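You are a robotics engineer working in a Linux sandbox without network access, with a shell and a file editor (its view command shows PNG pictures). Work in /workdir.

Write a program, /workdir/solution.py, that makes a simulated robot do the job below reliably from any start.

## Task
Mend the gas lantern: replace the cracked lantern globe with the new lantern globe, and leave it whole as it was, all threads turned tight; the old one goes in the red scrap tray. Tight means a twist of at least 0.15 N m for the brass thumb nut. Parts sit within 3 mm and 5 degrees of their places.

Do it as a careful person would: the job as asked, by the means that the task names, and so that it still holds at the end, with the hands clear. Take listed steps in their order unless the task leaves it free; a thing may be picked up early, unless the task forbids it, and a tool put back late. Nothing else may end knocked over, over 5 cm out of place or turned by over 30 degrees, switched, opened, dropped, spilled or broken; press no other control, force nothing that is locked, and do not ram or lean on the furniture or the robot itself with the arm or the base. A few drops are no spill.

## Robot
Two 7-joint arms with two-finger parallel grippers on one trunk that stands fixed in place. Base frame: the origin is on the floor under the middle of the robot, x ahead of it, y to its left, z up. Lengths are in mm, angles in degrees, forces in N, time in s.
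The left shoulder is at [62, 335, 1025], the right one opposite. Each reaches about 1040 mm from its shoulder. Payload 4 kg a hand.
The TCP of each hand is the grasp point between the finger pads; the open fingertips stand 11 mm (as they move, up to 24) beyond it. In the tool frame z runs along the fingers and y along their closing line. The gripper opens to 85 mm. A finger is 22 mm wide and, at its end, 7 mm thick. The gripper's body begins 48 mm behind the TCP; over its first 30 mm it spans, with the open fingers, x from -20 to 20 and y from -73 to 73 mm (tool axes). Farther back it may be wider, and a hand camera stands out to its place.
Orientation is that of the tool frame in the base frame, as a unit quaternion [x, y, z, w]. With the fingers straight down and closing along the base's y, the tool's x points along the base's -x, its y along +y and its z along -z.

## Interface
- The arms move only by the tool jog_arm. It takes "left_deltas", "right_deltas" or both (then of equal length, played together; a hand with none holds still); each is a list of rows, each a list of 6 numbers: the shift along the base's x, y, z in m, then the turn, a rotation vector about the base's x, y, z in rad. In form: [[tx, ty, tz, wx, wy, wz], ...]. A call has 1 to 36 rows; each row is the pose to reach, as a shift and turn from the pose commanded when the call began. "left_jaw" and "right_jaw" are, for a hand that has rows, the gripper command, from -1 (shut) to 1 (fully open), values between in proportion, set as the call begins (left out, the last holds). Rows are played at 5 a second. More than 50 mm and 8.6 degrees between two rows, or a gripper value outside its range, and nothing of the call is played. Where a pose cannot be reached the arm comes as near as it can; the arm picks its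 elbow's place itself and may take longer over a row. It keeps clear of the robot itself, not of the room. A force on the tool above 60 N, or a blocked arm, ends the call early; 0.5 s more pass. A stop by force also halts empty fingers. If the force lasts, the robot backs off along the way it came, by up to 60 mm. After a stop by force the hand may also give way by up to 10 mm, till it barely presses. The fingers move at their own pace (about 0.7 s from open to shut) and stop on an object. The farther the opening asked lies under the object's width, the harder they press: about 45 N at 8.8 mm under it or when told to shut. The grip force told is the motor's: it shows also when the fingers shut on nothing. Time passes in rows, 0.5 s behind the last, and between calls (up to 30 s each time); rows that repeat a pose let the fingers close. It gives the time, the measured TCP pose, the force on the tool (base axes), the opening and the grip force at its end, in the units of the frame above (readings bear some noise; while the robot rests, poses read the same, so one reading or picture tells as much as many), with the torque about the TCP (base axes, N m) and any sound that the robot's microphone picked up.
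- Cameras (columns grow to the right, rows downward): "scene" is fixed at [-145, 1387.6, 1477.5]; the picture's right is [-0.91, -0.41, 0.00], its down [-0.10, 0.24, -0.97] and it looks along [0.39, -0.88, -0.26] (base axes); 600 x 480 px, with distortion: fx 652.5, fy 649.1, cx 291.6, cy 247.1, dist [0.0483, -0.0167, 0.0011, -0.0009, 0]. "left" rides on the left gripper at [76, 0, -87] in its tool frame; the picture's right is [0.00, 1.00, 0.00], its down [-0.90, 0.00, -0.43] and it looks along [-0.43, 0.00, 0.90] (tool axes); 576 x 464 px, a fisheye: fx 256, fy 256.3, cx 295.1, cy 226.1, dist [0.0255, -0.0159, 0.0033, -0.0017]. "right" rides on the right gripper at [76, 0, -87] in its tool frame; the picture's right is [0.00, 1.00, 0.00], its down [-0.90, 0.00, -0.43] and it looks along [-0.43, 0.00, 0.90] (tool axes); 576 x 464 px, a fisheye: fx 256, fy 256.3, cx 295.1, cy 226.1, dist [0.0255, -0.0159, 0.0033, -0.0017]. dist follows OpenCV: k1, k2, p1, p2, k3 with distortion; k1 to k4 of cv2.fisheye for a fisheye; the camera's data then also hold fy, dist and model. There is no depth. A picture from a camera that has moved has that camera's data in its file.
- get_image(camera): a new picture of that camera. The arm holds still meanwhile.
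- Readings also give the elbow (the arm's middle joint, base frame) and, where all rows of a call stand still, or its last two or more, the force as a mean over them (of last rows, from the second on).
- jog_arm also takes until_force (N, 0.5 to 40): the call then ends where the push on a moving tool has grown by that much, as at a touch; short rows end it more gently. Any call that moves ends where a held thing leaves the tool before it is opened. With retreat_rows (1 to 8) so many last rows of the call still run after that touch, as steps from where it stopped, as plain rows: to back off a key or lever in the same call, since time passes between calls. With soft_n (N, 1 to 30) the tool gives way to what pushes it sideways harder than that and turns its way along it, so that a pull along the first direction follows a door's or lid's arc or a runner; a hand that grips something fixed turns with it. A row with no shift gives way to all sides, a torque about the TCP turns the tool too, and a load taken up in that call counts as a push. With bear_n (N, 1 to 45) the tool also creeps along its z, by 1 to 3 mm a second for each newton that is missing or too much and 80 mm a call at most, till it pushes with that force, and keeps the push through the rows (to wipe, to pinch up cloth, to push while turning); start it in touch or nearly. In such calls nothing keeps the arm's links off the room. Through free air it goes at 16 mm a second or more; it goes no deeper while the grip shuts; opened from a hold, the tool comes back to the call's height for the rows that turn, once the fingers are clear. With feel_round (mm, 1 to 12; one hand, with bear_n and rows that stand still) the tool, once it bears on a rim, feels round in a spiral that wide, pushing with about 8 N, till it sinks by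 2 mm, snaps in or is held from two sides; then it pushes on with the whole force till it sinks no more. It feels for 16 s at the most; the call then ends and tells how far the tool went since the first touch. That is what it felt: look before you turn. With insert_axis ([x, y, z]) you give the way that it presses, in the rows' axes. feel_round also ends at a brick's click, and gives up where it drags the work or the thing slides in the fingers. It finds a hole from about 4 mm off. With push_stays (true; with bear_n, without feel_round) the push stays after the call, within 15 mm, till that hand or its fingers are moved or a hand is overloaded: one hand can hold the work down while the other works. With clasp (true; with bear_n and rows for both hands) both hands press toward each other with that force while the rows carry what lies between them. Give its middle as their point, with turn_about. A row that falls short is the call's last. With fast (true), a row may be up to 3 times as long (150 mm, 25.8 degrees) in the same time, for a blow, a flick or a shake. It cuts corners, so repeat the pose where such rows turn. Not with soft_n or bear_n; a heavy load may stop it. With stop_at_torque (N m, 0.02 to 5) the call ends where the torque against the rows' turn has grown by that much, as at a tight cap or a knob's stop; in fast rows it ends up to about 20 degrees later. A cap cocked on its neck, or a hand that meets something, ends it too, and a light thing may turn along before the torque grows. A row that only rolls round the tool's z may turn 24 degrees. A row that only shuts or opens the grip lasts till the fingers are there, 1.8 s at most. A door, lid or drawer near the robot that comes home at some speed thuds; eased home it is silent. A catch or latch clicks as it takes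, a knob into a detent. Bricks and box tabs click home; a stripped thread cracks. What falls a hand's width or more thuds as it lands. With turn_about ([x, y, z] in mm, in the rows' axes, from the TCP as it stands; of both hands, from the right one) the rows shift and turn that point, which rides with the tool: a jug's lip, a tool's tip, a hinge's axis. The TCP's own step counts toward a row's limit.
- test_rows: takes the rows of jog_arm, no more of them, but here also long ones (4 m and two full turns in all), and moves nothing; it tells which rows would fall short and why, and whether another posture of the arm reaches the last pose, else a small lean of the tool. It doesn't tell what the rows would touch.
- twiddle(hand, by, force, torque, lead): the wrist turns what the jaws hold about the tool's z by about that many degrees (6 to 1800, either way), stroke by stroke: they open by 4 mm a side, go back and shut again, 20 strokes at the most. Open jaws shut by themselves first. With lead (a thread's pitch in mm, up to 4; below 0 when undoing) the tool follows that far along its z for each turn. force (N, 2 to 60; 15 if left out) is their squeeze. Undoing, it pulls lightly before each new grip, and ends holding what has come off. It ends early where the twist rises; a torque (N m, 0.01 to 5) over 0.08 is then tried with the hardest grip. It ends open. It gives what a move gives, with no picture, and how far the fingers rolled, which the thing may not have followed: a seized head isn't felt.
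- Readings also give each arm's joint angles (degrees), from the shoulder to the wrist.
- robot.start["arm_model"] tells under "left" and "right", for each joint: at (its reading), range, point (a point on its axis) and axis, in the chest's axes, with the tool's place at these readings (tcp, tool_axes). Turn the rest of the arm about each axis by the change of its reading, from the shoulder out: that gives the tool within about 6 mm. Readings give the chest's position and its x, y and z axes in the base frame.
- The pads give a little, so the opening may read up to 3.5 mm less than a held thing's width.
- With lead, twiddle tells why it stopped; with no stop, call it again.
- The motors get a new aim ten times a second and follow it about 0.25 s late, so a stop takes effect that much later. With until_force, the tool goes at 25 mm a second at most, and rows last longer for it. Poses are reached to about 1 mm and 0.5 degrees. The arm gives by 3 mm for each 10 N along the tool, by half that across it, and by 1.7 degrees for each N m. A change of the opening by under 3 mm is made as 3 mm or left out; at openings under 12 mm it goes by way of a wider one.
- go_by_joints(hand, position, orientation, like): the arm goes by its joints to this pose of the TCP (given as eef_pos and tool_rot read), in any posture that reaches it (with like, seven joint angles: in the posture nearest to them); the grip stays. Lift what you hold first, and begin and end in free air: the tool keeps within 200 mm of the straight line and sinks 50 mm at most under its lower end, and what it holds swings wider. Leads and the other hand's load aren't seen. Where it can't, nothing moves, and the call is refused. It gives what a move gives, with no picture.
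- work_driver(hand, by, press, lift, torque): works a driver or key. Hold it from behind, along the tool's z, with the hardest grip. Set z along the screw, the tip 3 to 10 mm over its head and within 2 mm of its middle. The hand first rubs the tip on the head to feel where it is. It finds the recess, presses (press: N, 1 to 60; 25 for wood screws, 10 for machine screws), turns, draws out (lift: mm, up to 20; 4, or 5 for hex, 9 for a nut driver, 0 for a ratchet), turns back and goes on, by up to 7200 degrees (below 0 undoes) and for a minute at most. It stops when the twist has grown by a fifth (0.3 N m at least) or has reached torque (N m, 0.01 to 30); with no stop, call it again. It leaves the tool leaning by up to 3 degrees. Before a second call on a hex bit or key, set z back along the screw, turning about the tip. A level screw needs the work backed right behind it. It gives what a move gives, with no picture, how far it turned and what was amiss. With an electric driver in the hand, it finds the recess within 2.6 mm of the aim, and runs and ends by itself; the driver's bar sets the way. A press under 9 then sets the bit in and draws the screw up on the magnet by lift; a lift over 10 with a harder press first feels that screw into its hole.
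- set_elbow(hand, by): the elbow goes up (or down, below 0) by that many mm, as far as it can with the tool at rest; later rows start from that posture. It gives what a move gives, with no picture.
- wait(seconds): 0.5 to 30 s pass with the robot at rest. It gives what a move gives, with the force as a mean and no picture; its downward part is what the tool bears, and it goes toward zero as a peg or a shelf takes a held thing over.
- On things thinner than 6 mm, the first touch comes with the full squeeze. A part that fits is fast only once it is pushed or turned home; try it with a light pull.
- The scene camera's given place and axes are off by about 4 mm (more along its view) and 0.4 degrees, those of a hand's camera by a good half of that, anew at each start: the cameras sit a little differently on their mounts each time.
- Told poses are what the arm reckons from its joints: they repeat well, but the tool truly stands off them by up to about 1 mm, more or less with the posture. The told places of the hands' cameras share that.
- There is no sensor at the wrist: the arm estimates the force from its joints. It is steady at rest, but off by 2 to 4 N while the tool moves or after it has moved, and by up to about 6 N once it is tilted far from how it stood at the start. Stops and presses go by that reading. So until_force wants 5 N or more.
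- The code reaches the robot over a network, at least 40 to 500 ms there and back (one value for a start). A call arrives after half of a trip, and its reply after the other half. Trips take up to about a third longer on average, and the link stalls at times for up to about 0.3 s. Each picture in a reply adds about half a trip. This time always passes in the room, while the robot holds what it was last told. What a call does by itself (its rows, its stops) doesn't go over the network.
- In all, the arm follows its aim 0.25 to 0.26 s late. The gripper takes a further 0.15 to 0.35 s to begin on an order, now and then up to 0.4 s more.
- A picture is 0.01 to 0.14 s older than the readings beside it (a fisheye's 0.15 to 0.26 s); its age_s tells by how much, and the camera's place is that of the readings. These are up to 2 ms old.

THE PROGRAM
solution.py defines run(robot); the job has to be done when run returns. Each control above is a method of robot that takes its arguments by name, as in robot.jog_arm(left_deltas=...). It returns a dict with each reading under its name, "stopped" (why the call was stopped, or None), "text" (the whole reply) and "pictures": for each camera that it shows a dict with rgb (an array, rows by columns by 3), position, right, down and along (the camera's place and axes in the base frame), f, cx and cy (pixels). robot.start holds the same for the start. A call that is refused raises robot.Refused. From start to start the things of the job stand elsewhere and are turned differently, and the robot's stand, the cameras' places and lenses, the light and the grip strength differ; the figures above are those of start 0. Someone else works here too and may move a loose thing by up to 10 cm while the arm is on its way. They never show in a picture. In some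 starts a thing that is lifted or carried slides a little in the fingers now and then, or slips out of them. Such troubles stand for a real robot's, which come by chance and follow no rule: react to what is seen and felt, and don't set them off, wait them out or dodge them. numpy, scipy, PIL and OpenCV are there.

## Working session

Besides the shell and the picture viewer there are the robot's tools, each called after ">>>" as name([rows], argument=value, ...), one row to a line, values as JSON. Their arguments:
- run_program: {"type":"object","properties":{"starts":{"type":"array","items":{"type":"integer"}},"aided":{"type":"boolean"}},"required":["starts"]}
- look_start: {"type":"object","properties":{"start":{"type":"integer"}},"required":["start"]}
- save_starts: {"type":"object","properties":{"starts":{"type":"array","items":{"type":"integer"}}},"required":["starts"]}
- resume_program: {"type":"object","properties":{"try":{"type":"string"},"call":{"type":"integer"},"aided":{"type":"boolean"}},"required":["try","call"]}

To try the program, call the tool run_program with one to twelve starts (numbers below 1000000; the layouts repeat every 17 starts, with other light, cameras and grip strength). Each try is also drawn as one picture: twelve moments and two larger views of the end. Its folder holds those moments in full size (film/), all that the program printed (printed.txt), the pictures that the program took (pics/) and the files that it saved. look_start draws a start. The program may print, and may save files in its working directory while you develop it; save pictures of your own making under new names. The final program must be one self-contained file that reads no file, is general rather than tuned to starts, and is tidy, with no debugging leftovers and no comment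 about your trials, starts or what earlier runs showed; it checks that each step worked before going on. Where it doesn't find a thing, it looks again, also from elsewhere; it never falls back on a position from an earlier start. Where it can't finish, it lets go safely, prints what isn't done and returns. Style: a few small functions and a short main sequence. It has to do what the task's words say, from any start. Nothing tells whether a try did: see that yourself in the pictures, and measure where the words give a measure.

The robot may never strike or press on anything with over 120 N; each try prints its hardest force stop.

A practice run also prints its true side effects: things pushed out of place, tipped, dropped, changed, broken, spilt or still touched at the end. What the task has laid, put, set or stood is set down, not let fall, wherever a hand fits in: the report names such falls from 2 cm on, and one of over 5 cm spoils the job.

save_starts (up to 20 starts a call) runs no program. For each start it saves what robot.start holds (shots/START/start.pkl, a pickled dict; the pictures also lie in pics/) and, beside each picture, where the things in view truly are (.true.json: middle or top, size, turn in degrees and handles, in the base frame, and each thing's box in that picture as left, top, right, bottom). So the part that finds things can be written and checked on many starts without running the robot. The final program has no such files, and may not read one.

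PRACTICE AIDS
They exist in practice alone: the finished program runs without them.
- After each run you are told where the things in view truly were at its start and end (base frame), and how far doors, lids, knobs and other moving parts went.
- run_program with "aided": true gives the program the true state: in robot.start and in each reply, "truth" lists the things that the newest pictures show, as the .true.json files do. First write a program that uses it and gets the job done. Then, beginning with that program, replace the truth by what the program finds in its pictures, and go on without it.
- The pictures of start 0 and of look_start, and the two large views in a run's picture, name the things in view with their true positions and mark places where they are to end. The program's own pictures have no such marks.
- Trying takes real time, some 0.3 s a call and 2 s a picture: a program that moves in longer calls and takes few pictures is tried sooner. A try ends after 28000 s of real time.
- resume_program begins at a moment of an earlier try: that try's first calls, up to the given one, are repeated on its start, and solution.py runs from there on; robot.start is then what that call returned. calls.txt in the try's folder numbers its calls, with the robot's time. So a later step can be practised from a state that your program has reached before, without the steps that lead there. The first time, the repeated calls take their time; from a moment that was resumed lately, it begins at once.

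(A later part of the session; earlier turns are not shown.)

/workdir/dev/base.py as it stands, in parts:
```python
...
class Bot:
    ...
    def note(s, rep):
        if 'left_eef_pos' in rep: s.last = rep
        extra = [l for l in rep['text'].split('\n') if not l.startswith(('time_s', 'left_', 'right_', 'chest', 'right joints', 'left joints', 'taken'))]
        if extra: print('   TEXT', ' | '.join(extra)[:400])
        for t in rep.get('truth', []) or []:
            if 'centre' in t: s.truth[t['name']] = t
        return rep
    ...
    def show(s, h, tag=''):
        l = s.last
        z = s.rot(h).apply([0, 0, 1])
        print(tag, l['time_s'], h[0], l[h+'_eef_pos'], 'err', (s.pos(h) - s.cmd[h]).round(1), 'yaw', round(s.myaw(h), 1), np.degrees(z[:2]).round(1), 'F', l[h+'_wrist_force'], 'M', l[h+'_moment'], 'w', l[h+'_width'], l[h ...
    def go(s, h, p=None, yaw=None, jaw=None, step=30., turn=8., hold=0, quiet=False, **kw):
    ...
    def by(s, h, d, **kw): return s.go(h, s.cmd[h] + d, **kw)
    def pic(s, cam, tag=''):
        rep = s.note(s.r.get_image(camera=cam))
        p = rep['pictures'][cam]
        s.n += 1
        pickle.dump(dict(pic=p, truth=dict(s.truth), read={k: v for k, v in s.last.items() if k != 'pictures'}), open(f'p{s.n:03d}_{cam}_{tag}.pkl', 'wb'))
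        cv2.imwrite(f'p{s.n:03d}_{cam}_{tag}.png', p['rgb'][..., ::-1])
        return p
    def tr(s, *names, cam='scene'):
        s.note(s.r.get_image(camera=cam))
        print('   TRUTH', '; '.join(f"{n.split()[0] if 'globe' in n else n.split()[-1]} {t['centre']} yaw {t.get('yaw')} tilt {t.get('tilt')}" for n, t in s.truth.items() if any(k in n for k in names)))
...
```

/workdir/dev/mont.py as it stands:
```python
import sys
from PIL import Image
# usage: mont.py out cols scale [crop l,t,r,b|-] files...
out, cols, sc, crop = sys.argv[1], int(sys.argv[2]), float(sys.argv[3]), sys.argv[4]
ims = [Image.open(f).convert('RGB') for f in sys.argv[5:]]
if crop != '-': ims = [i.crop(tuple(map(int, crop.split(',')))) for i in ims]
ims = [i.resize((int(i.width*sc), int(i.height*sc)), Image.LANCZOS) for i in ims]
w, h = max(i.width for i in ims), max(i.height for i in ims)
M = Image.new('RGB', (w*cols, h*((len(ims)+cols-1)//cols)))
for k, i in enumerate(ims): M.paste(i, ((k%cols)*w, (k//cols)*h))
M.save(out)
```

```bash
cd /workdir; cat $(ls -d runs/* | tail -1)/printed.txt | cut -c1-220 | head -52
```

```text
 1.4 l [349.0, 260.2, 1241.7] err [-0.1 -0.1  0. ] yaw 0.1 [ 0.  -0.2] F [-0.8, -0.4, 1.7] M [0.17, -0.36, -0.09] w 85.2 0.1 j7 166.7 
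 8.9 r [505.1, -50.2, 1125.6] err [ 0.1 -0.2 -0.4] yaw 90.0 [-0.1 -0.1] F [-0.2, -1.3, -0.3] M [0.22, 0.08, -0.02] w 85.2 0.2 j7 -110.7 
 10.7 r [504.7, -49.9, 1085.3] err [-0.3  0.1 -0.2] yaw 90.0 [0.  0.2] F [0.3, -1.1, 1.0] M [0.16, 0.1, -0.12] w 40.0 0.1 j7 -109.7 
 12.1 r [504.9, -49.9, 1085.4] err [-0.1  0.1 -0.1] yaw 90.0 [0.  0.2] F [1.1, -0.9, 1.0] M [0.14, 0.14, -0.14] w 28.1 46.9 j7 -109.7 
 13.0 r [504.8, -50.1, 1085.2] err [-0.2 -0.1 14.7] yaw 90.2 [0.6 0.7] F [-1.4, -1.5, 23.9] M [0.08, 0.26, -0.18] w 28.1 46.9 j7 -109.6 
 16.1 r [504.5, -50.0, 1081.4] err [-0.5  0.  10.9] yaw -180.0 [0.5 0.2] F [-0.7, 2.1, 17.2] M [-0.26, 0.31, -0.17] w 26.0 46.8 j7 -27.2 
 17.1 r [505.2, -50.8, 1081.7] err [ 0.2 -0.8 -3.8] yaw 180.0 [-0.2 -0.1] F [1.0, 1.0, -1.0] M [-0.17, 0.22, -0.13] w 26.0 47.0 j7 -27.2 
 20.6 r [505.3, -50.6, 1081.9] err [ 0.3 -0.6 -3.6] yaw -0.1 [-0.2  0.2] F [0.2, -1.4, -1.5] M [0.15, 0.04, -0.12] w 26.0 46.7 j7 129.7 
   TRUTH hood [504.0, -50.0, 1048.0] yaw 97.0 tilt 1; nut [505.0, -50.0, 1068.0] yaw 159.0 tilt 1; lantern [505.0, -49.0, 966.0] yaw 81.0 tilt 1
 27.9 r [504.5, -49.9, 1086.4] err [-0.5  0.1  0.2] yaw 89.8 [-0.  -0.3] F [1.7, -0.1, -0.8] M [0.05, 0.14, -0.13] w 37.6 0.1 j7 -105.4 
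 34.3 r [505.1, -50.8, 1086.8] err [ 0.1 -0.8  0.5] yaw 0.5 [-0.2 -0. ] F [1.1, -1.3, 3.8] M [0.05, 0.14, -0.11] w 26.0 46.3 j7 133.0 
 35.4 r [504.6, -50.3, 1086.9] err [-0.4 -0.3 -2.8] yaw 0.1 [-0.2 -0.1] F [0.7, -0.6, -6.3] M [0.04, 0.12, -0.09] w 26.0 46.8 j7 132.6 
   TRUTH hood [505.0, -50.0, 1046.0] yaw 106.0 tilt 0; nut [506.0, -50.0, 1067.0] yaw 68.0 tilt 0; lantern [506.0, -50.0, 965.0] yaw 91.0 tilt 0
 45.1 r [503.9, -50.2, 1086.6] err [-1.1 -0.2 -0.4] yaw 89.8 [-0.  -0.2] F [-0.2, 0.3, 0.1] M [0.0, -0.03, -0.05] w 38.1 0.1 j7 -102.1 
 51.2 r [504.3, -49.9, 1087.3] err [-0.7  0.1  0.3] yaw 0.1 [-0.1  0.2] F [-0.1, 2.6, -0.3] M [0.1, 0.14, -0.13] w 25.7 46.5 j7 131.1 
 52.3 r [505.5, -50.8, 1087.3] err [ 0.5 -0.8 -3.2] yaw 0.0 [-0.2  0.1] F [0.1, 0.9, -7.3] M [-0.11, 0.05, -0.2] w 25.7 47.3 j7 131.1 
   TRUTH hood [505.0, -50.0, 1046.0] yaw 123.0 tilt 0; nut [506.0, -51.0, 1068.0] yaw -22.0 tilt 0; lantern [506.0, -51.0, 965.0] yaw 108.0 tilt 0
 60.5 r [504.8, -50.3, 1088.4] err [-0.2 -0.3  0.7] yaw 89.8 [ 0.2 -0. ] F [0.4, 0.8, -0.3] M [-0.31, 0.13, -0.19] w 38.1 0.1 j7 -105.7 
 66.8 r [505.4, -50.3, 1088.5] err [ 0.4 -0.3  0.8] yaw 0.2 [-0.   0.2] F [2.3, 2.0, 3.3] M [-0.13, 0.03, -0.04] w 25.7 46.6 j7 130.4 
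 67.9 r [505.3, -50.5, 1088.6] err [ 0.3 -0.5 -2.7] yaw 0.1 [-0.   0.2] F [0.8, 1.0, -4.5] M [-0.09, 0.0, 0.0] w 25.7 46.9 j7 130.3 
   TRUTH hood [504.0, -50.0, 1046.0] yaw 124.0 tilt 0; nut [505.0, -50.0, 1069.0] yaw -112.0 tilt 0; lantern [505.0, -50.0, 965.0] yaw 108.0 tilt 0
 76.2 r [504.8, -50.1, 1088.7] err [-0.2 -0.1  0.2] yaw 90.0 [0.2 0. ] F [0.3, -0.5, 0.2] M [0.2, 0.17, -0.13] w 38.1 0.1 j7 -102.3 
 82.5 r [505.1, -50.2, 1089.2] err [ 0.1 -0.2  0.7] yaw 0.1 [0.1 0.1] F [2.3, 2.1, 3.3] M [-0.22, 0.07, -0.26] w 26.0 46.6 j7 129.2 
 83.6 r [504.5, -51.1, 1089.2] err [-0.5 -1.1 -2.8] yaw 0.1 [-0.1 -0. ] F [0.7, 1.1, -6.4] M [-0.22, 0.1, -0.23] w 26.0 46.4 j7 129.3 
   TRUTH hood [504.0, -51.0, 1046.0] yaw 124.0 tilt 0; nut [505.0, -51.0, 1069.0] yaw 158.0 tilt 0; lantern [505.0, -51.0, 965.0] yaw 108.0 tilt 0
 93.3 r [504.2, -49.5, 1089.7] err [-0.8  0.5  0.5] yaw 89.9 [0.1 0.1] F [0.5, 0.3, 0.3] M [-0.01, 0.28, -0.18] w 38.1 0.1 j7 -106.1 
 99.7 r [505.1, -50.7, 1090.1] err [ 0.1 -0.7  0.8] yaw 0.2 [ 0.1 -0.1] F [0.2, 0.8, 2.2] M [-0.19, 0.01, -0.07] w 25.7 47.1 j7 127.5 
 100.8 r [505.3, -50.8, 1090.1] err [ 0.3 -0.8 -2.7] yaw 0.0 [ 0.  -0.1] F [-0.4, 0.7, -7.0] M [-0.14, -0.02, -0.06] w 25.7 47.2 j7 127.4 
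   TRUTH hood [504.0, -50.0, 1046.0] yaw 124.0 tilt 0; nut [505.0, -51.0, 1070.0] yaw 68.0 tilt 0; lantern [505.0, -51.0, 965.0] yaw 108.0 tilt 0
 110.8 r [504.2, -49.7, 1090.5] err [-0.8  0.3  0.5] yaw 89.7 [0.2 0.1] F [-0.1, -0.4, 0.8] M [0.1, -0.12, -0.18] w 38.1 0.1 j7 -106.3 
 117.0 r [505.4, -50.1, 1090.4] err [ 0.4 -0.1  0.4] yaw -0.2 [0.  0.1] F [0.6, 0.3, 0.6] M [0.05, -0.1, -0.14] w 26.0 46.4 j7 127.2 
 118.1 r [504.7, -51.1, 1090.4] err [-0.3 -1.1 -3.1] yaw -0.1 [-0.1  0.1] F [-0.1, 1.0, -6.8] M [0.01, -0.07, -0.11] w 26.0 46.6 j7 127.2 
   TRUTH hood [504.0, -51.0, 1046.0] yaw 124.0 tilt 0; nut [505.0, -51.0, 1071.0] yaw -22.0 tilt 0; lantern [505.0, -51.0, 965.0] yaw 109.0 tilt 0
 126.4 r [504.4, -50.5, 1091.5] err [-0.6 -0.5  0.8] yaw 90.0 [0.2 0. ] F [0.7, 0.1, 0.0] M [-0.09, 0.17, -0.2] w 38.1 0.1 j7 -106.2 
 132.6 r [505.4, -50.3, 1091.7] err [ 0.4 -0.3  1. ] yaw 0.0 [ 0.  -0.1] F [0.2, 0.1, 3.2] M [-0.07, 0.1, -0.17] w 26.0 46.8 j7 128.0 
 133.6 r [505.5, -50.3, 1091.8] err [ 0.5 -0.3 -2.5] yaw -0.1 [-0.  -0.2] F [-0.5, 0.4, -6.3] M [-0.03, 0.05, -0.14] w 26.0 47.4 j7 127.9 
   TRUTH hood [505.0, -50.0, 1046.0] yaw 125.0 tilt 0; nut [505.0, -50.0, 1071.0] yaw -113.0 tilt 0; lantern [505.0, -50.0, 965.0] yaw 109.0 tilt 0
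 141.9 r [504.9, -50.1, 1091.2] err [-0.1 -0.1 -0.3] yaw 89.8 [ 0.1 -0.1] F [1.1, -0.3, 0.2] M [0.12, 0.21, 0.02] w 38.1 0.1 j7 -103.0 
 148.3 r [505.1, -50.4, 1092.1] err [ 0.1 -0.4  0.6] yaw 0.1 [ 0.1 -0.1] F [1.3, -0.3, 0.0] M [0.1, 0.15, -0.11] w 26.0 46.7 j7 132.3 
 149.3 r [504.9, -50.2, 1095.1] err [-0.1 -0.2  0.1] yaw 0.2 [0.1 0. ] F [0.7, 0.4, -0.9] M [0.05, 0.02, -0.06] w 26.0 46.9 j7 132.4 
   TRUTH hood [505.0, -50.0, 1046.0] yaw 125.0 tilt 0; nut [505.0, -50.0, 1075.0] yaw 158.0 tilt 0; lantern [505.0, -50.0, 964.0] yaw 109.0 tilt 0
 150.9 r [505.1, -50.4, 1099.9] err [ 0.1 -0.4 -0.1] yaw 0.2 [0.1 0. ] F [0.1, 0.2, -0.4] M [0.05, 0.02, -0.09] w 26.0 47.0 j7 132.6 
   TRUTH hood [505.0, -50.0, 1046.0] yaw 125.0 tilt 0; nut [505.0, -50.0, 1080.0] yaw 158.0 tilt 0; lantern [505.0, -50.0, 964.0] yaw 109.0 tilt 0
```

```bash
cd /workdir; cat > dev/e6.py <<'EOF'
def run(robot):
    b = Bot(robot); R = 'right'; Lh = 'left'
    L = np.array([505., -50, 1066])
    b.by(R, [0, 0, 10], hold=1)
    b.pic(R, 'nut_up10')
    b.by(R, [-30, 0, 10], hold=1)
    b.pic(R, 'nut_back')
    b.by(R, [-50, -150, 50])
    b.by(R, [0, -100, 0])
    b.go(Lh, L + [-30, 0, 70], 0, jaw=50)
    b.pic(Lh, 'hood')
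    b.go(Lh, L + [0, 0, 30])
    b.pic(Lh, 'hood')
    b.go(Lh, [505, -50, 1071.5], hold=1)
    b.go(Lh, jaw=0)
    b.pic(Lh, 'hood_grip')
    b.by(Lh, [0, 0, 20], step=10, hold=1)
    b.by(Lh, [0, 0, 30], step=10, hold=1)
    b.pic(Lh, 'hood_up')
    b.tr('nut', 'gas', 'hood')
    b.pic('scene', 'hood_up')
    b.pic(R, 'hood_up')
    b.go(Lh, [440, 110, 1120])
    b.go(Lh, [440, 110, 910])
    b.go(Lh, [440, 110, 890], until_force=5, step=5)
    b.go(Lh, jaw=50)
    b.by(Lh, [0, 0, 40])
    b.pic(Lh, 'hood_down')
    b.tr('nut', 'gas', 'hood')
    b.by(Lh, [0, 0, 200], jaw=85)
    b.go(Lh, L + [-30, 0, 70], 0)
    b.pic(Lh, 'globe')
    b.go(Lh, L + [0, 0, 30])
    b.pic(Lh, 'globe')
    b.go(Lh, [505, -50, 1040], hold=1)
    b.pic(Lh, 'globe')
EOF
cat dev/base.py dev/e6.py > solution.py
```

```text
(no output)
```

>>> resume_program(try="runs/006_start4", call=75, aided=true)

```text
start 4: the program ran to its end; ended at 186 s after 33 calls; force stops 0; side effects: gl nut is still touched; picture: runs/007_start4/film.png
truly, at the start (base frame, mm): new lantern globe middle [501.0, -187.0, 894.0], turned -16.0 degrees; lantern hood middle [505.0, -50.0, 1046.0], turned -90.0 degrees; brass thumb nut middle [505.0, -50.0, 1066.0], turned -90.0 degrees; cracked lantern globe middle [505.0, -50.0, 1006.0], turned -90.0 degrees; red scrap tray top [604.0, 115.0, 864.0], turned -93.0 degrees; purple gas lantern middle [505.0, -50.0, 964.0], turned -90.0 degrees
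truly, at the end (base frame, mm): new lantern globe middle [501.0, -187.0, 894.0], turned -16.0 degrees; lantern hood middle [440.0, 109.0, 872.0], turned 124.0 degrees; brass thumb nut middle [425.0, -300.0, 1150.0], turned 158.0 degrees; cracked lantern globe middle [505.0, -50.0, 1006.0], turned 109.0 degrees; red scrap tray top [604.0, 115.0, 864.0], turned -93.0 degrees; purple gas lantern middle [505.0, -50.0, 964.0], turned 109.0 degrees; lantern leaflet middle [694.0, -180.0, 993.0], turned -90.0 degrees; red scrap tray middle [604.0, 115.0, 872.0], turned -93.0 degrees; green lime middle [769.0, 61.0, 880.0], turned 108.0 degrees; green lime middle [749.0, 116.0, 880.0], turned 108.0 degrees; roti press handle middle [840.0, -140.0, 1017.0], turned to -0.0 degrees (shut 0.0, open 80.0); green lime middle [769.0, 171.0, 880.0], turned 108.0 degrees; pressure lamp middle [467.0, -651.0, 1051.0], turned 0.0 degrees; pressure lamp air pump middle [555.0, -645.0, 1024.0], slid to -0.0 (shut 0.0, open 35.0); pressure lamp spark button middle [386.0, -666.0, 944.0], slid to -0.0 (shut 0.0, open 4.0)
truly, parts that move: roti press handle turns from 0 (shut) to 80 (open) degrees: -0 at the start, -0 to -0 on the way, -0 at the end; pressure lamp air pump slides from 0 (shut) to 35 (open) mm: -0 at the start, -0 to -0 on the way, -0 at the end; pressure lamp spark button slides from 0 (shut) to 4 (open) mm: -0 at the start, -0 to -0 on the way, -0 at the end
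.29, -0.16] w 50.3 0.0 j7 135.1 
 162.0 l [504.5, -49.9, 1096.7] err [-0.5  0.1  0.7] yaw 0.0 [-0.1  0. ] F [-2.5, 0.8, 1.5] M [0.05, -0.4, -0.12] w 50.3 0.1 j7 137.0 
 163.3 l [504.2, -49.6, 1072.0] err [-0.8  0.4  0.5] yaw 0.0 [0. 0.] F [0.0, 0.1, 0.9] M [0.09, -0.01, 0.08] w 50.3 0.2 j7 137.4 
 164.8 l [504.3, -49.5, 1071.7] err [-0.7  0.5  0.2] yaw 0.0 [0.  0.1] F [-0.3, 0.1, 1.6] M [0.13, -0.06, 0.03] w 29.6 46.6 j7 137.4 
 166.3 l [504.6, -49.4, 1091.8] err [-0.4  0.6  0.3] yaw 0.0 [0.  0.1] F [-1.2, -0.1, -0.2] M [0.16, -0.34, -0.03] w 29.6 46.7 j7 137.6 
 167.8 l [504.4, -49.8, 1121.7] err [-0.6  0.2  0.2] yaw 0.0 [0.  0.1] F [-1.1, 0.8, 0.7] M [-0.06, -0.3, 0.11] w 29.6 46.7 j7 137.9 
   TRUTH hood [505.0, -50.0, 1096.0] yaw 125.0 tilt 0; nut [425.0, -300.0, 1150.0] yaw 158.0 tilt 0; lantern [505.0, -50.0, 964.0] yaw 109.0 tilt 0
 170.9 l [439.5, 110.6, 1120.5] err [-0.5  0.6  0.5] yaw 0.1 [-0.1  0.1] F [0.4, -1.5, 0.9] M [0.34, -0.24, -0.05] w 29.6 47.2 j7 147.6 
 173.0 l [440.0, 110.0, 910.4] err [0.  0.  0.4] yaw 0.0 [0. 0.] F [-1.4, 0.2, 1.1] M [0.23, -0.28, -0.1] w 29.6 47.0 j7 145.9 
   TEXT stopped in row 4 (left hand): the force on the tool changed by as much as was asked; the commanded pose now lies on the row's line, as far along as the tool got
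 174.5 l [439.6, 109.6, 897.6] err [0. 0. 0.] yaw 0.0 [0. 0.] F [0.5, 0.6, 2.5] M [0.07, -0.11, -0.14] w 29.2 47.1 j7 146.6 stopped in row 4 (left hand): the force on the tool changed by as much as was asked; the commanded pose now lies on the row's line, as far along as the tool got
 175.8 l [439.6, 109.6, 897.5] err [ 0.   0.  -0.1] yaw 0.0 [0. 0.] F [0.8, 0.5, 2.1] M [0.12, -0.11, -0.15] w 50.3 0.0 j7 146.6 
 176.9 l [439.5, 111.0, 937.9] err [-0.1  1.4  0.3] yaw 0.1 [0.1 0. ] F [-0.1, -0.7, 1.2] M [0.27, -0.17, -0.04] w 50.3 0.1 j7 146.9 
   TRUTH hood [440.0, 109.0, 872.0] yaw 124.0 tilt 0; nut [425.0, -300.0, 1150.0] yaw 158.0 tilt 0; lantern [505.0, -50.0, 964.0] yaw 109.0 tilt 0
 179.4 l [439.8, 110.1, 1137.9] err [0.2 0.5 0.3] yaw 0.0 [0.1 0. ] F [-1.2, -0.1, 0.2] M [0.03, -0.26, -0.08] w 85.2 0.1 j7 147.6 
 182.1 l [475.3, -48.6, 1136.9] err [0.3 1.4 0.9] yaw 0.0 [0. 0.] F [-1.2, -0.5, 0.7] M [0.25, -0.31, -0.07] w 85.2 0.2 j7 135.4 
 184.2 l [505.3, -48.9, 1096.4] err [0.3 1.1 0.4] yaw 0.0 [0. 0.] F [-1.5, 0.1, 1.2] M [0.09, -0.34, -0.2] w 85.2 0.1 j7 137.2 
 185.7 l [505.1, -49.4, 1040.9] err [0.1 0.6 0.9] yaw 0.0 [0. 0.] F [-0.4, -0.4, 0.5] M [0.2, -0.25, -0.07] w 85.2 0.2 j7 137.1
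```

```bash
cd /workdir; D=$(ls -d runs/* | tail -1); head -12 $D/printed.txt | cut -c1-220; ls $D
```

```text
 152.3 r [504.6, -49.8, 1110.1] err [-0.5  0.7  0.2] yaw 0.2 [0.1 0. ] F [0.1, 0.2, 0.0] M [0.04, 0.11, -0.2] w 26.0 47.2 j7 132.9 
 153.8 r [475.0, -50.7, 1120.0] err [-0.1 -0.2  0.1] yaw 0.2 [0.1 0. ] F [-0.3, -0.5, -0.1] M [0.23, 0.13, -0.14] w 26.0 47.0 j7 130.8 
 155.9 r [424.3, -200.4, 1170.5] err [-0.8  0.1  0.6] yaw 0.2 [0.1 0.1] F [0.8, 0.9, -0.1] M [-0.08, 0.31, -0.12] w 26.0 46.6 j7 149.6 
 157.6 r [424.2, -300.6, 1170.6] err [-0.9 -0.1  0.7] yaw 0.1 [0.1 0.1] F [0.7, 1.2, -0.6] M [-0.13, 0.17, -0.32] w 26.0 46.8 j7 167.6 
 160.6 l [474.3, -50.5, 1136.1] err [-0.7 -0.5  0.1] yaw 0.0 [-0.1  0.2] F [-1.4, 0.1, 1.9] M [-0.01, -0.29, -0.16] w 50.3 0.0 j7 135.1 
 162.0 l [504.5, -49.9, 1096.7] err [-0.5  0.1  0.7] yaw 0.0 [-0.1  0. ] F [-2.5, 0.8, 1.5] M [0.05, -0.4, -0.12] w 50.3 0.1 j7 137.0 
 163.3 l [504.2, -49.6, 1072.0] err [-0.8  0.4  0.5] yaw 0.0 [0. 0.] F [0.0, 0.1, 0.9] M [0.09, -0.01, 0.08] w 50.3 0.2 j7 137.4 
 164.8 l [504.3, -49.5, 1071.7] err [-0.7  0.5  0.2] yaw 0.0 [0.  0.1] F [-0.3, 0.1, 1.6] M [0.13, -0.06, 0.03] w 29.6 46.6 j7 137.4 
 166.3 l [504.6, -49.4, 1091.8] err [-0.4  0.6  0.3] yaw 0.0 [0.  0.1] F [-1.2, -0.1, -0.2] M [0.16, -0.34, -0.03] w 29.6 46.7 j7 137.6 
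 167.8 l [504.4, -49.8, 1121.7] err [-0.6  0.2  0.2] yaw 0.0 [0.  0.1] F [-1.1, 0.8, 0.7] M [-0.06, -0.3, 0.11] w 29.6 46.7 j7 137.9 
   TRUTH hood [505.0, -50.0, 1096.0] yaw 125.0 tilt 0; nut [425.0, -300.0, 1150.0] yaw 158.0 tilt 0; lantern [505.0, -50.0, 964.0] yaw 109.0 tilt 0
 170.9 l [439.5, 110.6, 1120.5] err [-0.5  0.6  0.5] yaw 0.1 [-0.1  0.1] F [0.4, -1.5, 0.9] M [0.34, -0.24, -0.05] w 29.6 47.2 j7 147.6 
calls.txt
film
film.png
p001_right_nut_up10.pkl
p001_right_nut_up10.png
p002_right_nut_back.pkl
p002_right_nut_back.png
p003_left_hood.pkl
p003_left_hood.png
p004_left_hood.pkl
p004_left_hood.png
p005_left_hood_grip.pkl
p005_left_hood_grip.png
p006_left_hood_up.pkl
p006_left_hood_up.png
p007_scene_hood_up.pkl
p007_scene_hood_up.png
p008_right_hood_up.pkl
p008_right_hood_up.png
p009_left_hood_down.pkl
p009_left_hood_down.png
p010_left_globe.pkl
p010_left_globe.png
p011_left_globe.pkl
p011_left_globe.png
p012_left_globe.pkl
p012_left_globe.png
pics
printed.txt
solution.py
```

```bash
cd /workdir/runs/007_start4; python3 /workdir/dev/mont.py /workdir/pics/a.png 4 1.8 170,90,420,370 p001*.png p002*.png p003*.png p005*.png p006*.png p009*.png p010*.png p012*.png;  python3 /workdir/dev/mont.py /workdir/pics/b.png 1 4 150,130,300,330 p007*.png
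```

```text
(no output)
```

View /workdir/pics/a.png

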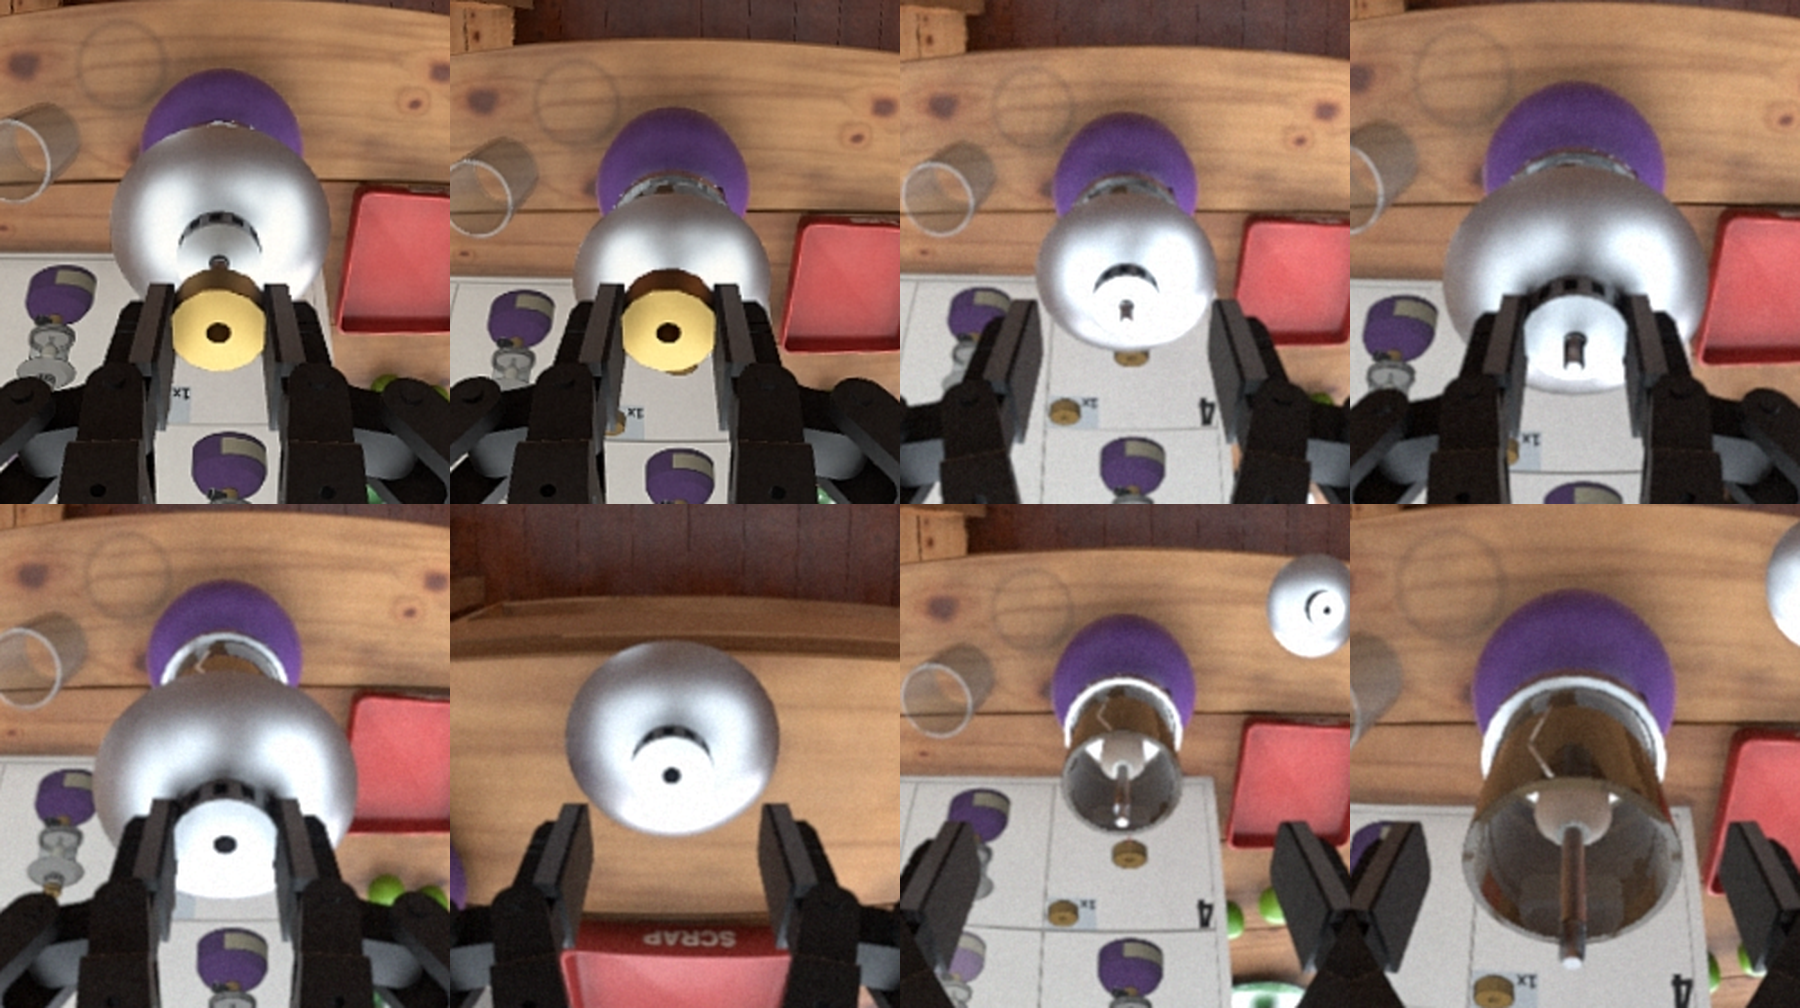

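View /workdir/pics/b.png

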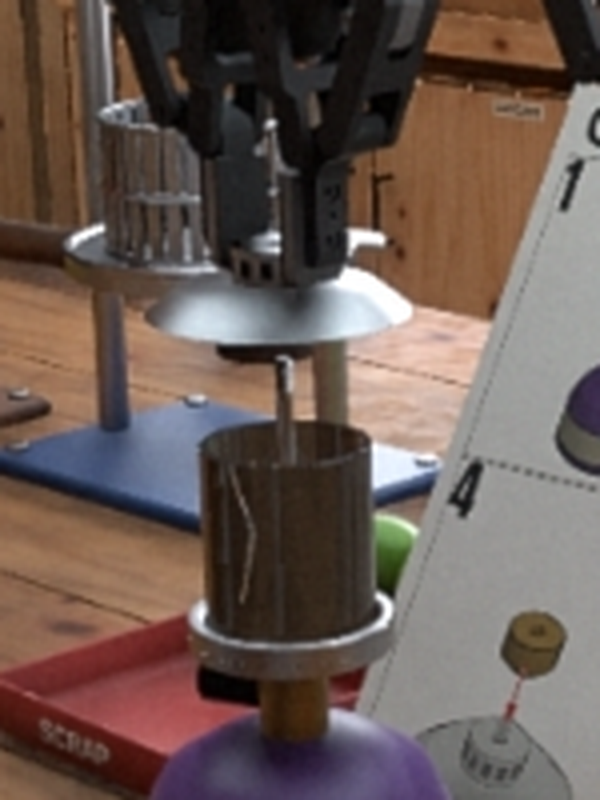

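```bash
cd /workdir; sed -n 74,95p runs/007_start4/calls.txt; cat > dev/e7.py <<'EOF'
def run(robot):
    b = Bot(robot); R = 'right'; Lh = 'left'
    L = np.array([504.5, -49.6, 1071.7])
    for off in ([0, 0], [1, 0], [2, 0], [3, 0], [4.5, 0], [0, -1], [0, -2], [0, -3]):
        print('OFF', off)
        b.go(Lh, L + np.r_[off, 42], quiet=True)
        b.go(Lh, L + np.r_[off, 36], hold=1)
        b.go(Lh, L + np.r_[off, 3], until_force=6, step=3)
        b.tr('gas', 'hood')
        b.by(Lh, [0, 0, 1118 - b.cmd[Lh][2]], step=10, quiet=True)
    b.go(Lh, L + [0, 0, 40])
    b.go(Lh, L + [0, 0, -3], until_force=6, step=3)
    b.go(Lh, jaw=50)
    b.by(Lh, [0, 0, 60]); b.by(Lh, [-60, 250, 60])
    b.tr('gas', 'hood')
    N = np.array([505., -50, 1090.])
    b.go(R, N + [0, 0, 80]); b.go(R, N + [0, 0, 20])
    for off in ([0, 0], [1, 0], [2, 0], [3, 0], [0, -1], [0, -2], [0, -3]):
        print('OFF', off)
        b.go(R, N + np.r_[off, 16], quiet=True)
        b.go(R, N + np.r_[off, 10], hold=1)
        b.go(R, N + np.r_[off, -5], until_force=6, step=3)
        b.tr('gas', 'nut')
        b.by(R, [0, 0, 1110 - b.cmd[R][2]], step=10, quiet=True)
EOF
sed -i "s/l\['stopped'\] or '')/'STOP' if l['stopped'] else '')/; s/if extra: print/if extra and not extra[0].startswith('stopped in row'): print/" dev/base.py
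cat dev/base.py dev/e7.py > solution.py
```

```text
74 150.9 s jog_arm
75 151.1 s get_image
76 152.3 s jog_arm
77 152.4 s get_image
78 153.8 s jog_arm
79 154.0 s get_image
80 155.9 s jog_arm
81 157.6 s jog_arm
82 160.6 s jog_arm
83 160.8 s get_image
84 162.0 s jog_arm
85 162.2 s get_image
86 163.3 s jog_arm
87 164.8 s jog_arm
88 164.9 s get_image
89 166.3 s jog_arm
90 167.8 s jog_arm
91 168.0 s get_image
92 168.2 s get_image
93 168.5 s get_image
94 168.7 s get_image
95 170.9 s jog_arm
```

>>> resume_program(try="runs/007_start4", call=90, aided=true)

```text
start 4: the program ran to its end; ended at 262 s after 83 calls; force stops 0; side effects: gl nut is still touched; picture: runs/008_start4/film.png
truly, at the start (base frame, mm): new lantern globe middle [501.0, -187.0, 894.0], turned -16.0 degrees; lantern hood middle [505.0, -50.0, 1046.0], turned -90.0 degrees; brass thumb nut middle [505.0, -50.0, 1066.0], turned -90.0 degrees; cracked lantern globe middle [505.0, -50.0, 1006.0], turned -90.0 degrees; red scrap tray top [604.0, 115.0, 864.0], turned -93.0 degrees; purple gas lantern middle [505.0, -50.0, 964.0], turned -90.0 degrees
truly, at the end (base frame, mm): new lantern globe middle [501.0, -187.0, 894.0], turned -16.0 degrees; lantern hood middle [503.0, -51.0, 1046.0], turned 125.0 degrees; brass thumb nut middle [505.0, -52.0, 1090.0], turned 158.0 degrees; cracked lantern globe middle [503.0, -51.0, 1006.0], turned 109.0 degrees; red scrap tray top [604.0, 115.0, 864.0], turned -93.0 degrees; purple gas lantern middle [502.0, -51.0, 964.0], turned 109.0 degrees; lantern leaflet middle [694.0, -180.0, 993.0], turned -90.0 degrees; red scrap tray middle [604.0, 115.0, 872.0], turned -93.0 degrees; roti press handle middle [840.0, -140.0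, 1017.0], turned to -0.0 degrees (shut 0.0, open 80.0); green lime middle [769.0, 61.0, 880.0], turned 108.0 degrees; green lime middle [749.0, 116.0, 880.0], turned 108.0 degrees; green lime middle [769.0, 171.0, 880.0], turned 108.0 degrees; coconut press plate middle [850.0, 380.0, 1160.0], slid to 0.0 (shut 0.0, open 122.0)
truly, parts that move: roti press handle turns from 0 (shut) to 80 (open) degrees: -0 at the start, -0 to -0 on the way, -0 at the end; pressure lamp air pump slides from 0 (shut) to 35 (open) mm: -0 at the start, -0 to -0 on the way, -0 at the end; coconut press plate slides from 0 (shut) to 122 (open) mm: 0 at the start, 0 to 0 on the way, 0 at the end
  0.2] yaw 0.2 [0.1 0. ] F [0.2, 0.0, 0.5] M [0.06, 0.16, -0.05] w 26.0 46.7 j7 133.1 
 237.1 r [504.2, -49.8, 1092.2] err [0. 0. 0.] yaw 0.2 [0.1 0.1] F [-0.4, -0.5, 0.2] M [0.18, 0.19, -0.06] w 26.0 46.5 j7 132.8 STOP
   TRUTH nut [505.0, -50.0, 1072.0] yaw 158.0 tilt 0; lantern [505.0, -50.0, 964.0] yaw 109.0 tilt 0; plate [850.0, 380.0, 1160.0] yaw None tilt None
OFF [2, 0]
 240.4 r [507.4, -49.9, 1099.8] err [ 0.4  0.1 -0.2] yaw 0.2 [0.1 0. ] F [-0.4, 0.3, 0.6] M [-0.21, 0.01, -0.05] w 26.0 46.9 j7 133.3 
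 241.9 r [507.1, -50.2, 1097.1] err [0. 0. 0.] yaw 0.2 [0.1 0. ] F [-0.5, -0.3, 1.7] M [-0.1, 0.01, -0.07] w 26.0 46.9 j7 133.2 STOP
   TRUTH nut [508.0, -50.0, 1077.0] yaw 158.0 tilt 0; lantern [504.0, -50.0, 964.0] yaw 109.0 tilt 0; plate [850.0, 380.0, 1160.0] yaw None tilt None
OFF [3, 0]
 245.1 r [508.6, -50.0, 1100.1] err [0.6 0.  0.1] yaw 0.2 [0.1 0. ] F [0.8, 0.0, 0.1] M [0.0, 0.25, -0.07] w 26.0 47.0 j7 133.5 
 246.6 r [508.6, -50.0, 1097.1] err [0. 0. 0.] yaw 0.2 [0.1 0. ] F [0.2, 0.0, 1.4] M [-0.03, 0.06, -0.11] w 26.0 47.4 j7 133.4 STOP
   TRUTH nut [509.0, -50.0, 1077.0] yaw 158.0 tilt 0; lantern [504.0, -50.0, 964.0] yaw 109.0 tilt 0; plate [850.0, 380.0, 1160.0] yaw None tilt None
OFF [0, -1]
 249.8 r [505.0, -49.9, 1100.2] err [0.  1.1 0.2] yaw 0.2 [0.1 0. ] F [-0.3, -0.7, 1.0] M [0.09, -0.01, -0.04] w 26.0 46.3 j7 133.2 
 251.6 r [504.9, -50.2, 1092.2] err [0. 0. 0.] yaw 0.1 [0.2 0.1] F [-1.0, -0.2, 0.4] M [0.2, -0.1, -0.03] w 25.7 46.5 j7 132.9 STOP
   TRUTH nut [505.0, -50.0, 1072.0] yaw 158.0 tilt 0; lantern [505.0, -50.0, 964.0] yaw 109.0 tilt 0; plate [850.0, 380.0, 1160.0] yaw None tilt None
OFF [0, -2]
 254.9 r [504.9, -52.7, 1099.5] err [-0.1 -0.7 -0.5] yaw 0.2 [0.1 0. ] F [1.1, 0.3, 0.3] M [-0.01, 0.39, -0.17] w 25.7 46.8 j7 133.4 
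 256.3 r [504.8, -52.7, 1097.0] err [0. 0. 0.] yaw 0.2 [0.1 0. ] F [0.7, 0.3, 1.2] M [-0.1, 0.32, -0.19] w 25.7 46.5 j7 133.3 STOP
   TRUTH nut [505.0, -52.0, 1077.0] yaw 158.0 tilt 0; lantern [502.0, -51.0, 964.0] yaw 109.0 tilt 0; plate [850.0, 380.0, 1160.0] yaw None tilt None
OFF [0, -3]
 259.5 r [505.3, -52.9, 1100.0] err [0.3 0.1 0. ] yaw 0.2 [0.1 0. ] F [0.3, -0.6, 0.0] M [0.17, 0.19, -0.18] w 25.7 46.6 j7 133.5 
 261.0 r [505.3, -53.0, 1097.0] err [0. 0. 0.] yaw 0.1 [0.3 0.1] F [1.6, -1.2, 0.7] M [0.23, 0.23, -0.18] w 25.7 46.8 j7 133.3 STOP
   TRUTH nut [505.0, -53.0, 1077.0] yaw 158.0 tilt 0; lantern [502.0, -51.0, 964.0] yaw 109.0 tilt 0; plate [850.0, 380.0, 1160.0] yaw None tilt None
```

```bash
cd /workdir; D=$(ls -d runs/* | tail -1); head -40 $D/printed.txt | cut -c1-160
```

```text
OFF [0, 0]
 169.7 l [504.7, -49.8, 1108.6] err [ 0.2 -0.2  0.9] yaw 0.0 [0. 0.] F [-1.0, 0.1, 1.8] M [0.14, -0.28, -0.03] w 29.6 46.6 j7 137.7 
 172.6 l [504.8, -49.8, 1075.1] err [ 0.3 -0.2  0.4] yaw 0.1 [0. 0.] F [-0.2, 0.4, 2.9] M [0.02, -0.15, 0.13] w 29.6 46.4 j7 137.2 
   TRUTH hood [505.0, -50.0, 1049.0] yaw 125.0 tilt 0; lantern [505.0, -50.0, 964.0] yaw 109.0 tilt 0
OFF [1, 0]
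 176.4 l [505.4, -49.5, 1108.0] err [-0.1  0.1  0.3] yaw 0.0 [0. 0.] F [-2.5, 0.5, 0.9] M [0.07, -0.64, -0.11] w 29.6 46.9 j7 137.6 
 179.3 l [505.7, -49.8, 1074.9] err [ 0.2 -0.2  0.2] yaw 0.1 [0. 0.] F [0.0, -1.0, 1.4] M [0.26, -0.26, -0.13] w 29.6 46.6 j7 137.1 
   TRUTH hood [506.0, -50.0, 1049.0] yaw 124.0 tilt 0; lantern [505.0, -50.0, 964.0] yaw 109.0 tilt 0
OFF [2, 0]
 183.2 l [506.8, -49.7, 1108.2] err [ 0.3 -0.1  0.5] yaw 0.0 [0. 0.] F [-0.5, -0.1, 1.2] M [0.21, -0.3, 0.03] w 29.6 46.8 j7 137.6 
 186.0 l [506.2, -49.7, 1075.4] err [-0.3 -0.1  0.7] yaw 0.1 [0. 0.] F [-1.5, -0.6, 0.9] M [0.14, -0.34, -0.16] w 29.6 46.2 j7 137.0 
   TRUTH hood [506.0, -50.0, 1050.0] yaw 124.0 tilt 0; lantern [506.0, -50.0, 964.0] yaw 109.0 tilt 0
OFF [3, 0]
 189.9 l [508.0, -49.5, 1108.4] err [0.5 0.1 0.7] yaw 0.0 [0. 0.] F [-1.7, 0.6, 0.7] M [0.11, -0.42, -0.04] w 29.6 46.9 j7 137.5 
 192.8 l [507.1, -50.1, 1075.3] err [-0.4 -0.5  0.6] yaw 0.0 [-0.1  0.1] F [-2.8, 0.8, 2.0] M [-0.08, -0.29, -0.16] w 29.2 47.4 j7 137.7 
   TRUTH hood [507.0, -50.0, 1050.0] yaw 124.0 tilt 1; lantern [507.0, -50.0, 965.0] yaw 109.0 tilt 0
OFF [4.5, 0]
 196.6 l [508.8, -50.0, 1108.2] err [-0.2 -0.4  0.5] yaw 0.0 [0. 0.] F [-1.2, 0.3, 0.5] M [0.04, -0.35, -0.03] w 29.2 46.6 j7 138.1 
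 199.5 l [508.9, -49.8, 1075.3] err [-0.1 -0.2  0.6] yaw 0.0 [-0.1  0.1] F [-2.4, -0.5, 2.1] M [0.14, -0.15, 0.06] w 29.2 46.9 j7 137.6 
   TRUTH hood [509.0, -50.0, 1050.0] yaw 124.0 tilt 2; lantern [508.0, -50.0, 965.0] yaw 109.0 tilt 0
OFF [0, -1]
 203.4 l [504.3, -50.7, 1108.2] err [-0.2 -0.1  0.5] yaw 0.0 [0. 0.] F [-1.0, -0.9, 0.9] M [0.27, -0.34, -0.09] w 29.2 46.5 j7 137.5 
 205.1 l [504.2, -50.9, 1100.6] err [0. 0. 0.] yaw 0.0 [0.  0.1] F [0.6, 0.0, 2.4] M [0.09, -0.16, -0.07] w 29.2 47.0 j7 137.3 STOP
   TRUTH hood [504.0, -51.0, 1075.0] yaw 124.0 tilt 2; lantern [507.0, -50.0, 964.0] yaw 109.0 tilt 0
OFF [0, -2]
 208.5 l [504.9, -51.7, 1108.1] err [ 0.4 -0.1  0.4] yaw 0.0 [0. 0.] F [-0.6, 1.4, 0.7] M [-0.04, -0.32, -0.1] w 29.2 46.7 j7 137.4 
 210.2 l [504.9, -51.8, 1100.6] err [0. 0. 0.] yaw 0.0 [ 0.3 -0.1] F [0.0, 0.7, 1.5] M [0.05, -0.19, -0.15] w 29.2 46.5 j7 137.2 STOP
   TRUTH hood [505.0, -52.0, 1075.0] yaw 123.0 tilt 1; lantern [507.0, -50.0, 964.0] yaw 109.0 tilt 0
OFF [0, -3]
 213.5 l [504.9, -52.0, 1108.0] err [0.4 0.6 0.3] yaw 0.1 [-0.   0.1] F [-0.9, 0.6, 1.1] M [0.19, -0.42, 0.04] w 29.2 46.7 j7 137.3 
 215.2 l [504.6, -52.1, 1100.7] err [0. 0. 0.] yaw 0.1 [-0.   0.2] F [-0.5, 0.1, 2.0] M [0.2, -0.34, -0.15] w 29.2 46.7 j7 137.1 STOP
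   TRUTH hood [505.0, -52.0, 1075.0] yaw 123.0 tilt 1; lantern [507.0, -50.0, 964.0] yaw 109.0 tilt 0
 217.4 l [503.9, -49.5, 1111.7] err [-0.6  0.1  0. ] yaw 0.0 [0.  0.2] F [-0.3, 0.1, 1.4] M [0.18, -0.36, 0.07] w 29.2 46.4 j7 137.3 
 219.5 l [504.3, -49.8, 1100.6] err [0. 0. 0.] yaw 0.1 [-0.   0.2] F [-0.8, 0.5, 1.1] M [0.01, -0.37, -0.08] w 29.2 46.5 j7 137.1 STOP
 220.8 l [504.2, -49.9, 1100.5] err [-0.1 -0.1 -0.1] yaw 0.1 [-0.   0.2] F [-1.0, 0.1, 1.2] M [0.05, -0.37, -0.1] w 50.0 0.1 j7 137.1 
   TEXT left hand out of reach, approached as far as the arm can: row 2 (row 2: joint 6 at its end (1 is at the shoulder); short by 8.0 mm and 0.0 degrees)
 221.9 l [503.7, -49.3, 1152.4] err [-0.6  0.5 -8.2] yaw 0.0 [0.2 0. ] F [0.6, 0.0, 1.0] M [0.24, -0.01, -0.18] w 50.0 0.1 j7 139.4 
 224.6 l [443.6, 201.1, 1212.7] err [-0.7  0.9 -7.9] yaw 0.1 [ 0.2 -0.1] F [0.7, -0.8, 0.4] M [0.27, -0.11, -0.05] w 50.0 0.0 j7 161.1 
   TRUTH hood [508.0, -50.0, 1046.0] yaw 122.0 tilt 0; lantern [507.0, -50.0, 964.0] yaw 109.0 tilt 0
 227.3 r [505.3, -49.7, 1169.6] err [ 0.3  0.3 -0.4] yaw 0.2 [ 0.1 -0.1] F [-0.4, 0.0, -0.5] M [-0.16, 0.06, -0.3] w 26.0 46.8 j7 136.0 
```

```bash
cd /workdir; cat > dev/base2.py <<'EOF'
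import numpy as np, cv2, pickle
from scipy.spatial.transform import Rotation as Rot

DOWN = Rot.from_quat([0, 1, 0, 0])
def attitude(yaw, lean):
    return Rot.from_euler('yz', [-lean, yaw], degrees=True) * DOWN

class World:
    def __init__(s, robot):
        s.r = robot; s.last = robot.start; s.n = 0; s.truth = {}
        s.note(robot.start)
    def note(s, rep):
        if 'left_eef_pos' in rep: s.last = rep
        extra = [l for l in rep['text'].split('\n') if not l.startswith(('time_s', 'left_', 'right_', 'chest', 'right joints', 'left joints', 'taken'))]
        if extra and 'changed by as much' not in extra[0]: print('   TEXT', ' | '.join(extra)[:400])
        for t in rep.get('truth', []) or []:
            if 'centre' in t: s.truth[t['name']] = t
        return rep
    def pic(s, cam, tag=''):
        rep = s.note(s.r.get_image(camera=cam))
        p = rep['pictures'][cam]
        s.n += 1
        pickle.dump(dict(pic=p, truth=dict(s.truth), read={k: v for k, v in s.last.items() if k != 'pictures'}), open(f'p{s.n:03d}_{cam}_{tag}.pkl', 'wb'))
        return p
    def tr(s, *names):
        print('   TRUTH', '; '.join(f"{n.split()[0] if 'globe' in n else n.split()[-1]} {t['centre']} yaw {t.get('yaw')} tilt {t.get('tilt')}" for n, t in s.truth.items() if any(k in n for k in names)))
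    def at(s, name): return np.array(next(t for n, t in s.truth.items() if name in n)['centre'], float)

class Arm:
    def __init__(s, w, name):
        s.w, s.name = w, name
        s.yaw = -100.; s.sync()
    def read(s, key): return s.w.last[f'{s.name}_{key}']
    pos = property(lambda s: np.array(s.read('eef_pos'), float))
    rot = property(lambda s: Rot.from_quat(s.read('tool_rot')))
    F = property(lambda s: np.array(s.read('wrist_force'), float))
    width = property(lambda s: s.read('width'))
    def sync(s):
        s.p, s.R = s.pos, s.rot
        y, z = s.R.apply([0, 1, 0]), s.R.apply([0, 0, 1])
        yaw = np.degrees(np.arctan2(-y[0], y[1]))
        s.yaw += (yaw - s.yaw + 180) % 360 - 180
        s.lean = np.degrees(np.arctan2(z[0] * y[1] - z[1] * y[0], -z[2]))
    def show(s, tag=''):
        e = (s.rot * s.R.inv()).as_rotvec(degrees=True).round(1)
        print(f"{tag:6s}", s.w.last['time_s'], s.name[0], s.pos, 'err', (s.pos - s.p).round(1), f'yaw {s.yaw:.0f} lean {s.lean:.0f}', e, 'F', s.F, 'M', s.read('moment'), 'w', s.width, s.read('finger_force'), 'j', np.round(s.read('joint angles')).astype(int), 'STOP' if s.w.last['stopped'] else '')
    def go(s, p=None, yaw=None, lean=None, jaw=None, step=35., turn=7.5, hold=0, tag='', quiet=False, **kw):
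        p = s.p if p is None else np.array(p, float)
        yaw = s.yaw if yaw is None else yaw
        lean = s.lean if lean is None else lean
        n = int(max(1, np.ceil(np.linalg.norm(p - s.p) / step), np.ceil(np.hypot(yaw - s.yaw, lean - s.lean) / turn)))
        n = min(n, 36 - hold)
        rows, w = [], np.zeros(3)
        for t in np.arange(1, n + 1) / n:
            R = attitude(s.yaw + t * (yaw - s.yaw), s.lean + t * (lean - s.lean))
            v = (R * s.R.inv()).as_rotvec()
            v2 = v * (1 - 2 * np.pi / max(np.linalg.norm(v), 1e-9))
            w = min((v, v2), key=lambda u: np.linalg.norm(u - w))
            rows.append([*(t * (p - s.p) / 1000), *w])
        rows += [rows[-1]] * hold
        a = {s.name + '_deltas': rows}
        if jaw is not None: a[s.name + '_jaw'] = float(np.clip(jaw / 42.5 - 1, -1, 1))
        rep = s.w.note(s.w.r.jog_arm(**a, **kw))
        s.p, s.R, s.yaw, s.lean = p, R, yaw, lean
        if not quiet: s.show(tag)
        if rep['stopped'] or 'out of reach' in rep['text']: s.sync()
        return rep
    def by(s, d, **kw): return s.go(s.p + d, **kw)
    def up(s, z, **kw): return s.go([s.p[0], s.p[1], z], **kw)
    def pic(s, tag): return s.w.pic(s.name, tag)
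EOF
cat > dev/e8.py <<'EOF'
def run(robot):
    w = World(robot); R = Arm(w, 'right'); Lh = Arm(w, 'left')
    N = w.at('nut'); A = N * [1, 1, 0]
    d = np.array([.707, -.707, 0])
    R.go(A + [-60, -200, 1150], 0, 0)
    Lh.go(A - 170 * d + [0, 0, 1050], -45, 75)
    Lh.pic('a'); w.pic('scene', 'a')
    Lh.go(A - 110 * d + [0, 0, 990], -45, 75)
    Lh.pic('b')
    R.go(A + [-80, -200, 1000], 70, 60)
    R.pic('side')
    R.go(A + [0, -130, 1010], 80, 75)
    R.pic('side')
    Lh.go(A - 50 * d + [0, 0, 976], step=15)
    Lh.pic('c')
    Lh.go(A + [0, 0, 976], step=10, hold=1)
    Lh.pic('d'); w.pic('scene', 'd'); R.pic('side'); w.tr('gas')
    Lh.go(jaw=0)
    Lh.pic('e'); w.pic('scene', 'e'); R.pic('side'); w.tr('gas')
EOF
cat dev/base2.py dev/e8.py > solution.py
```

```text
(no output)
```

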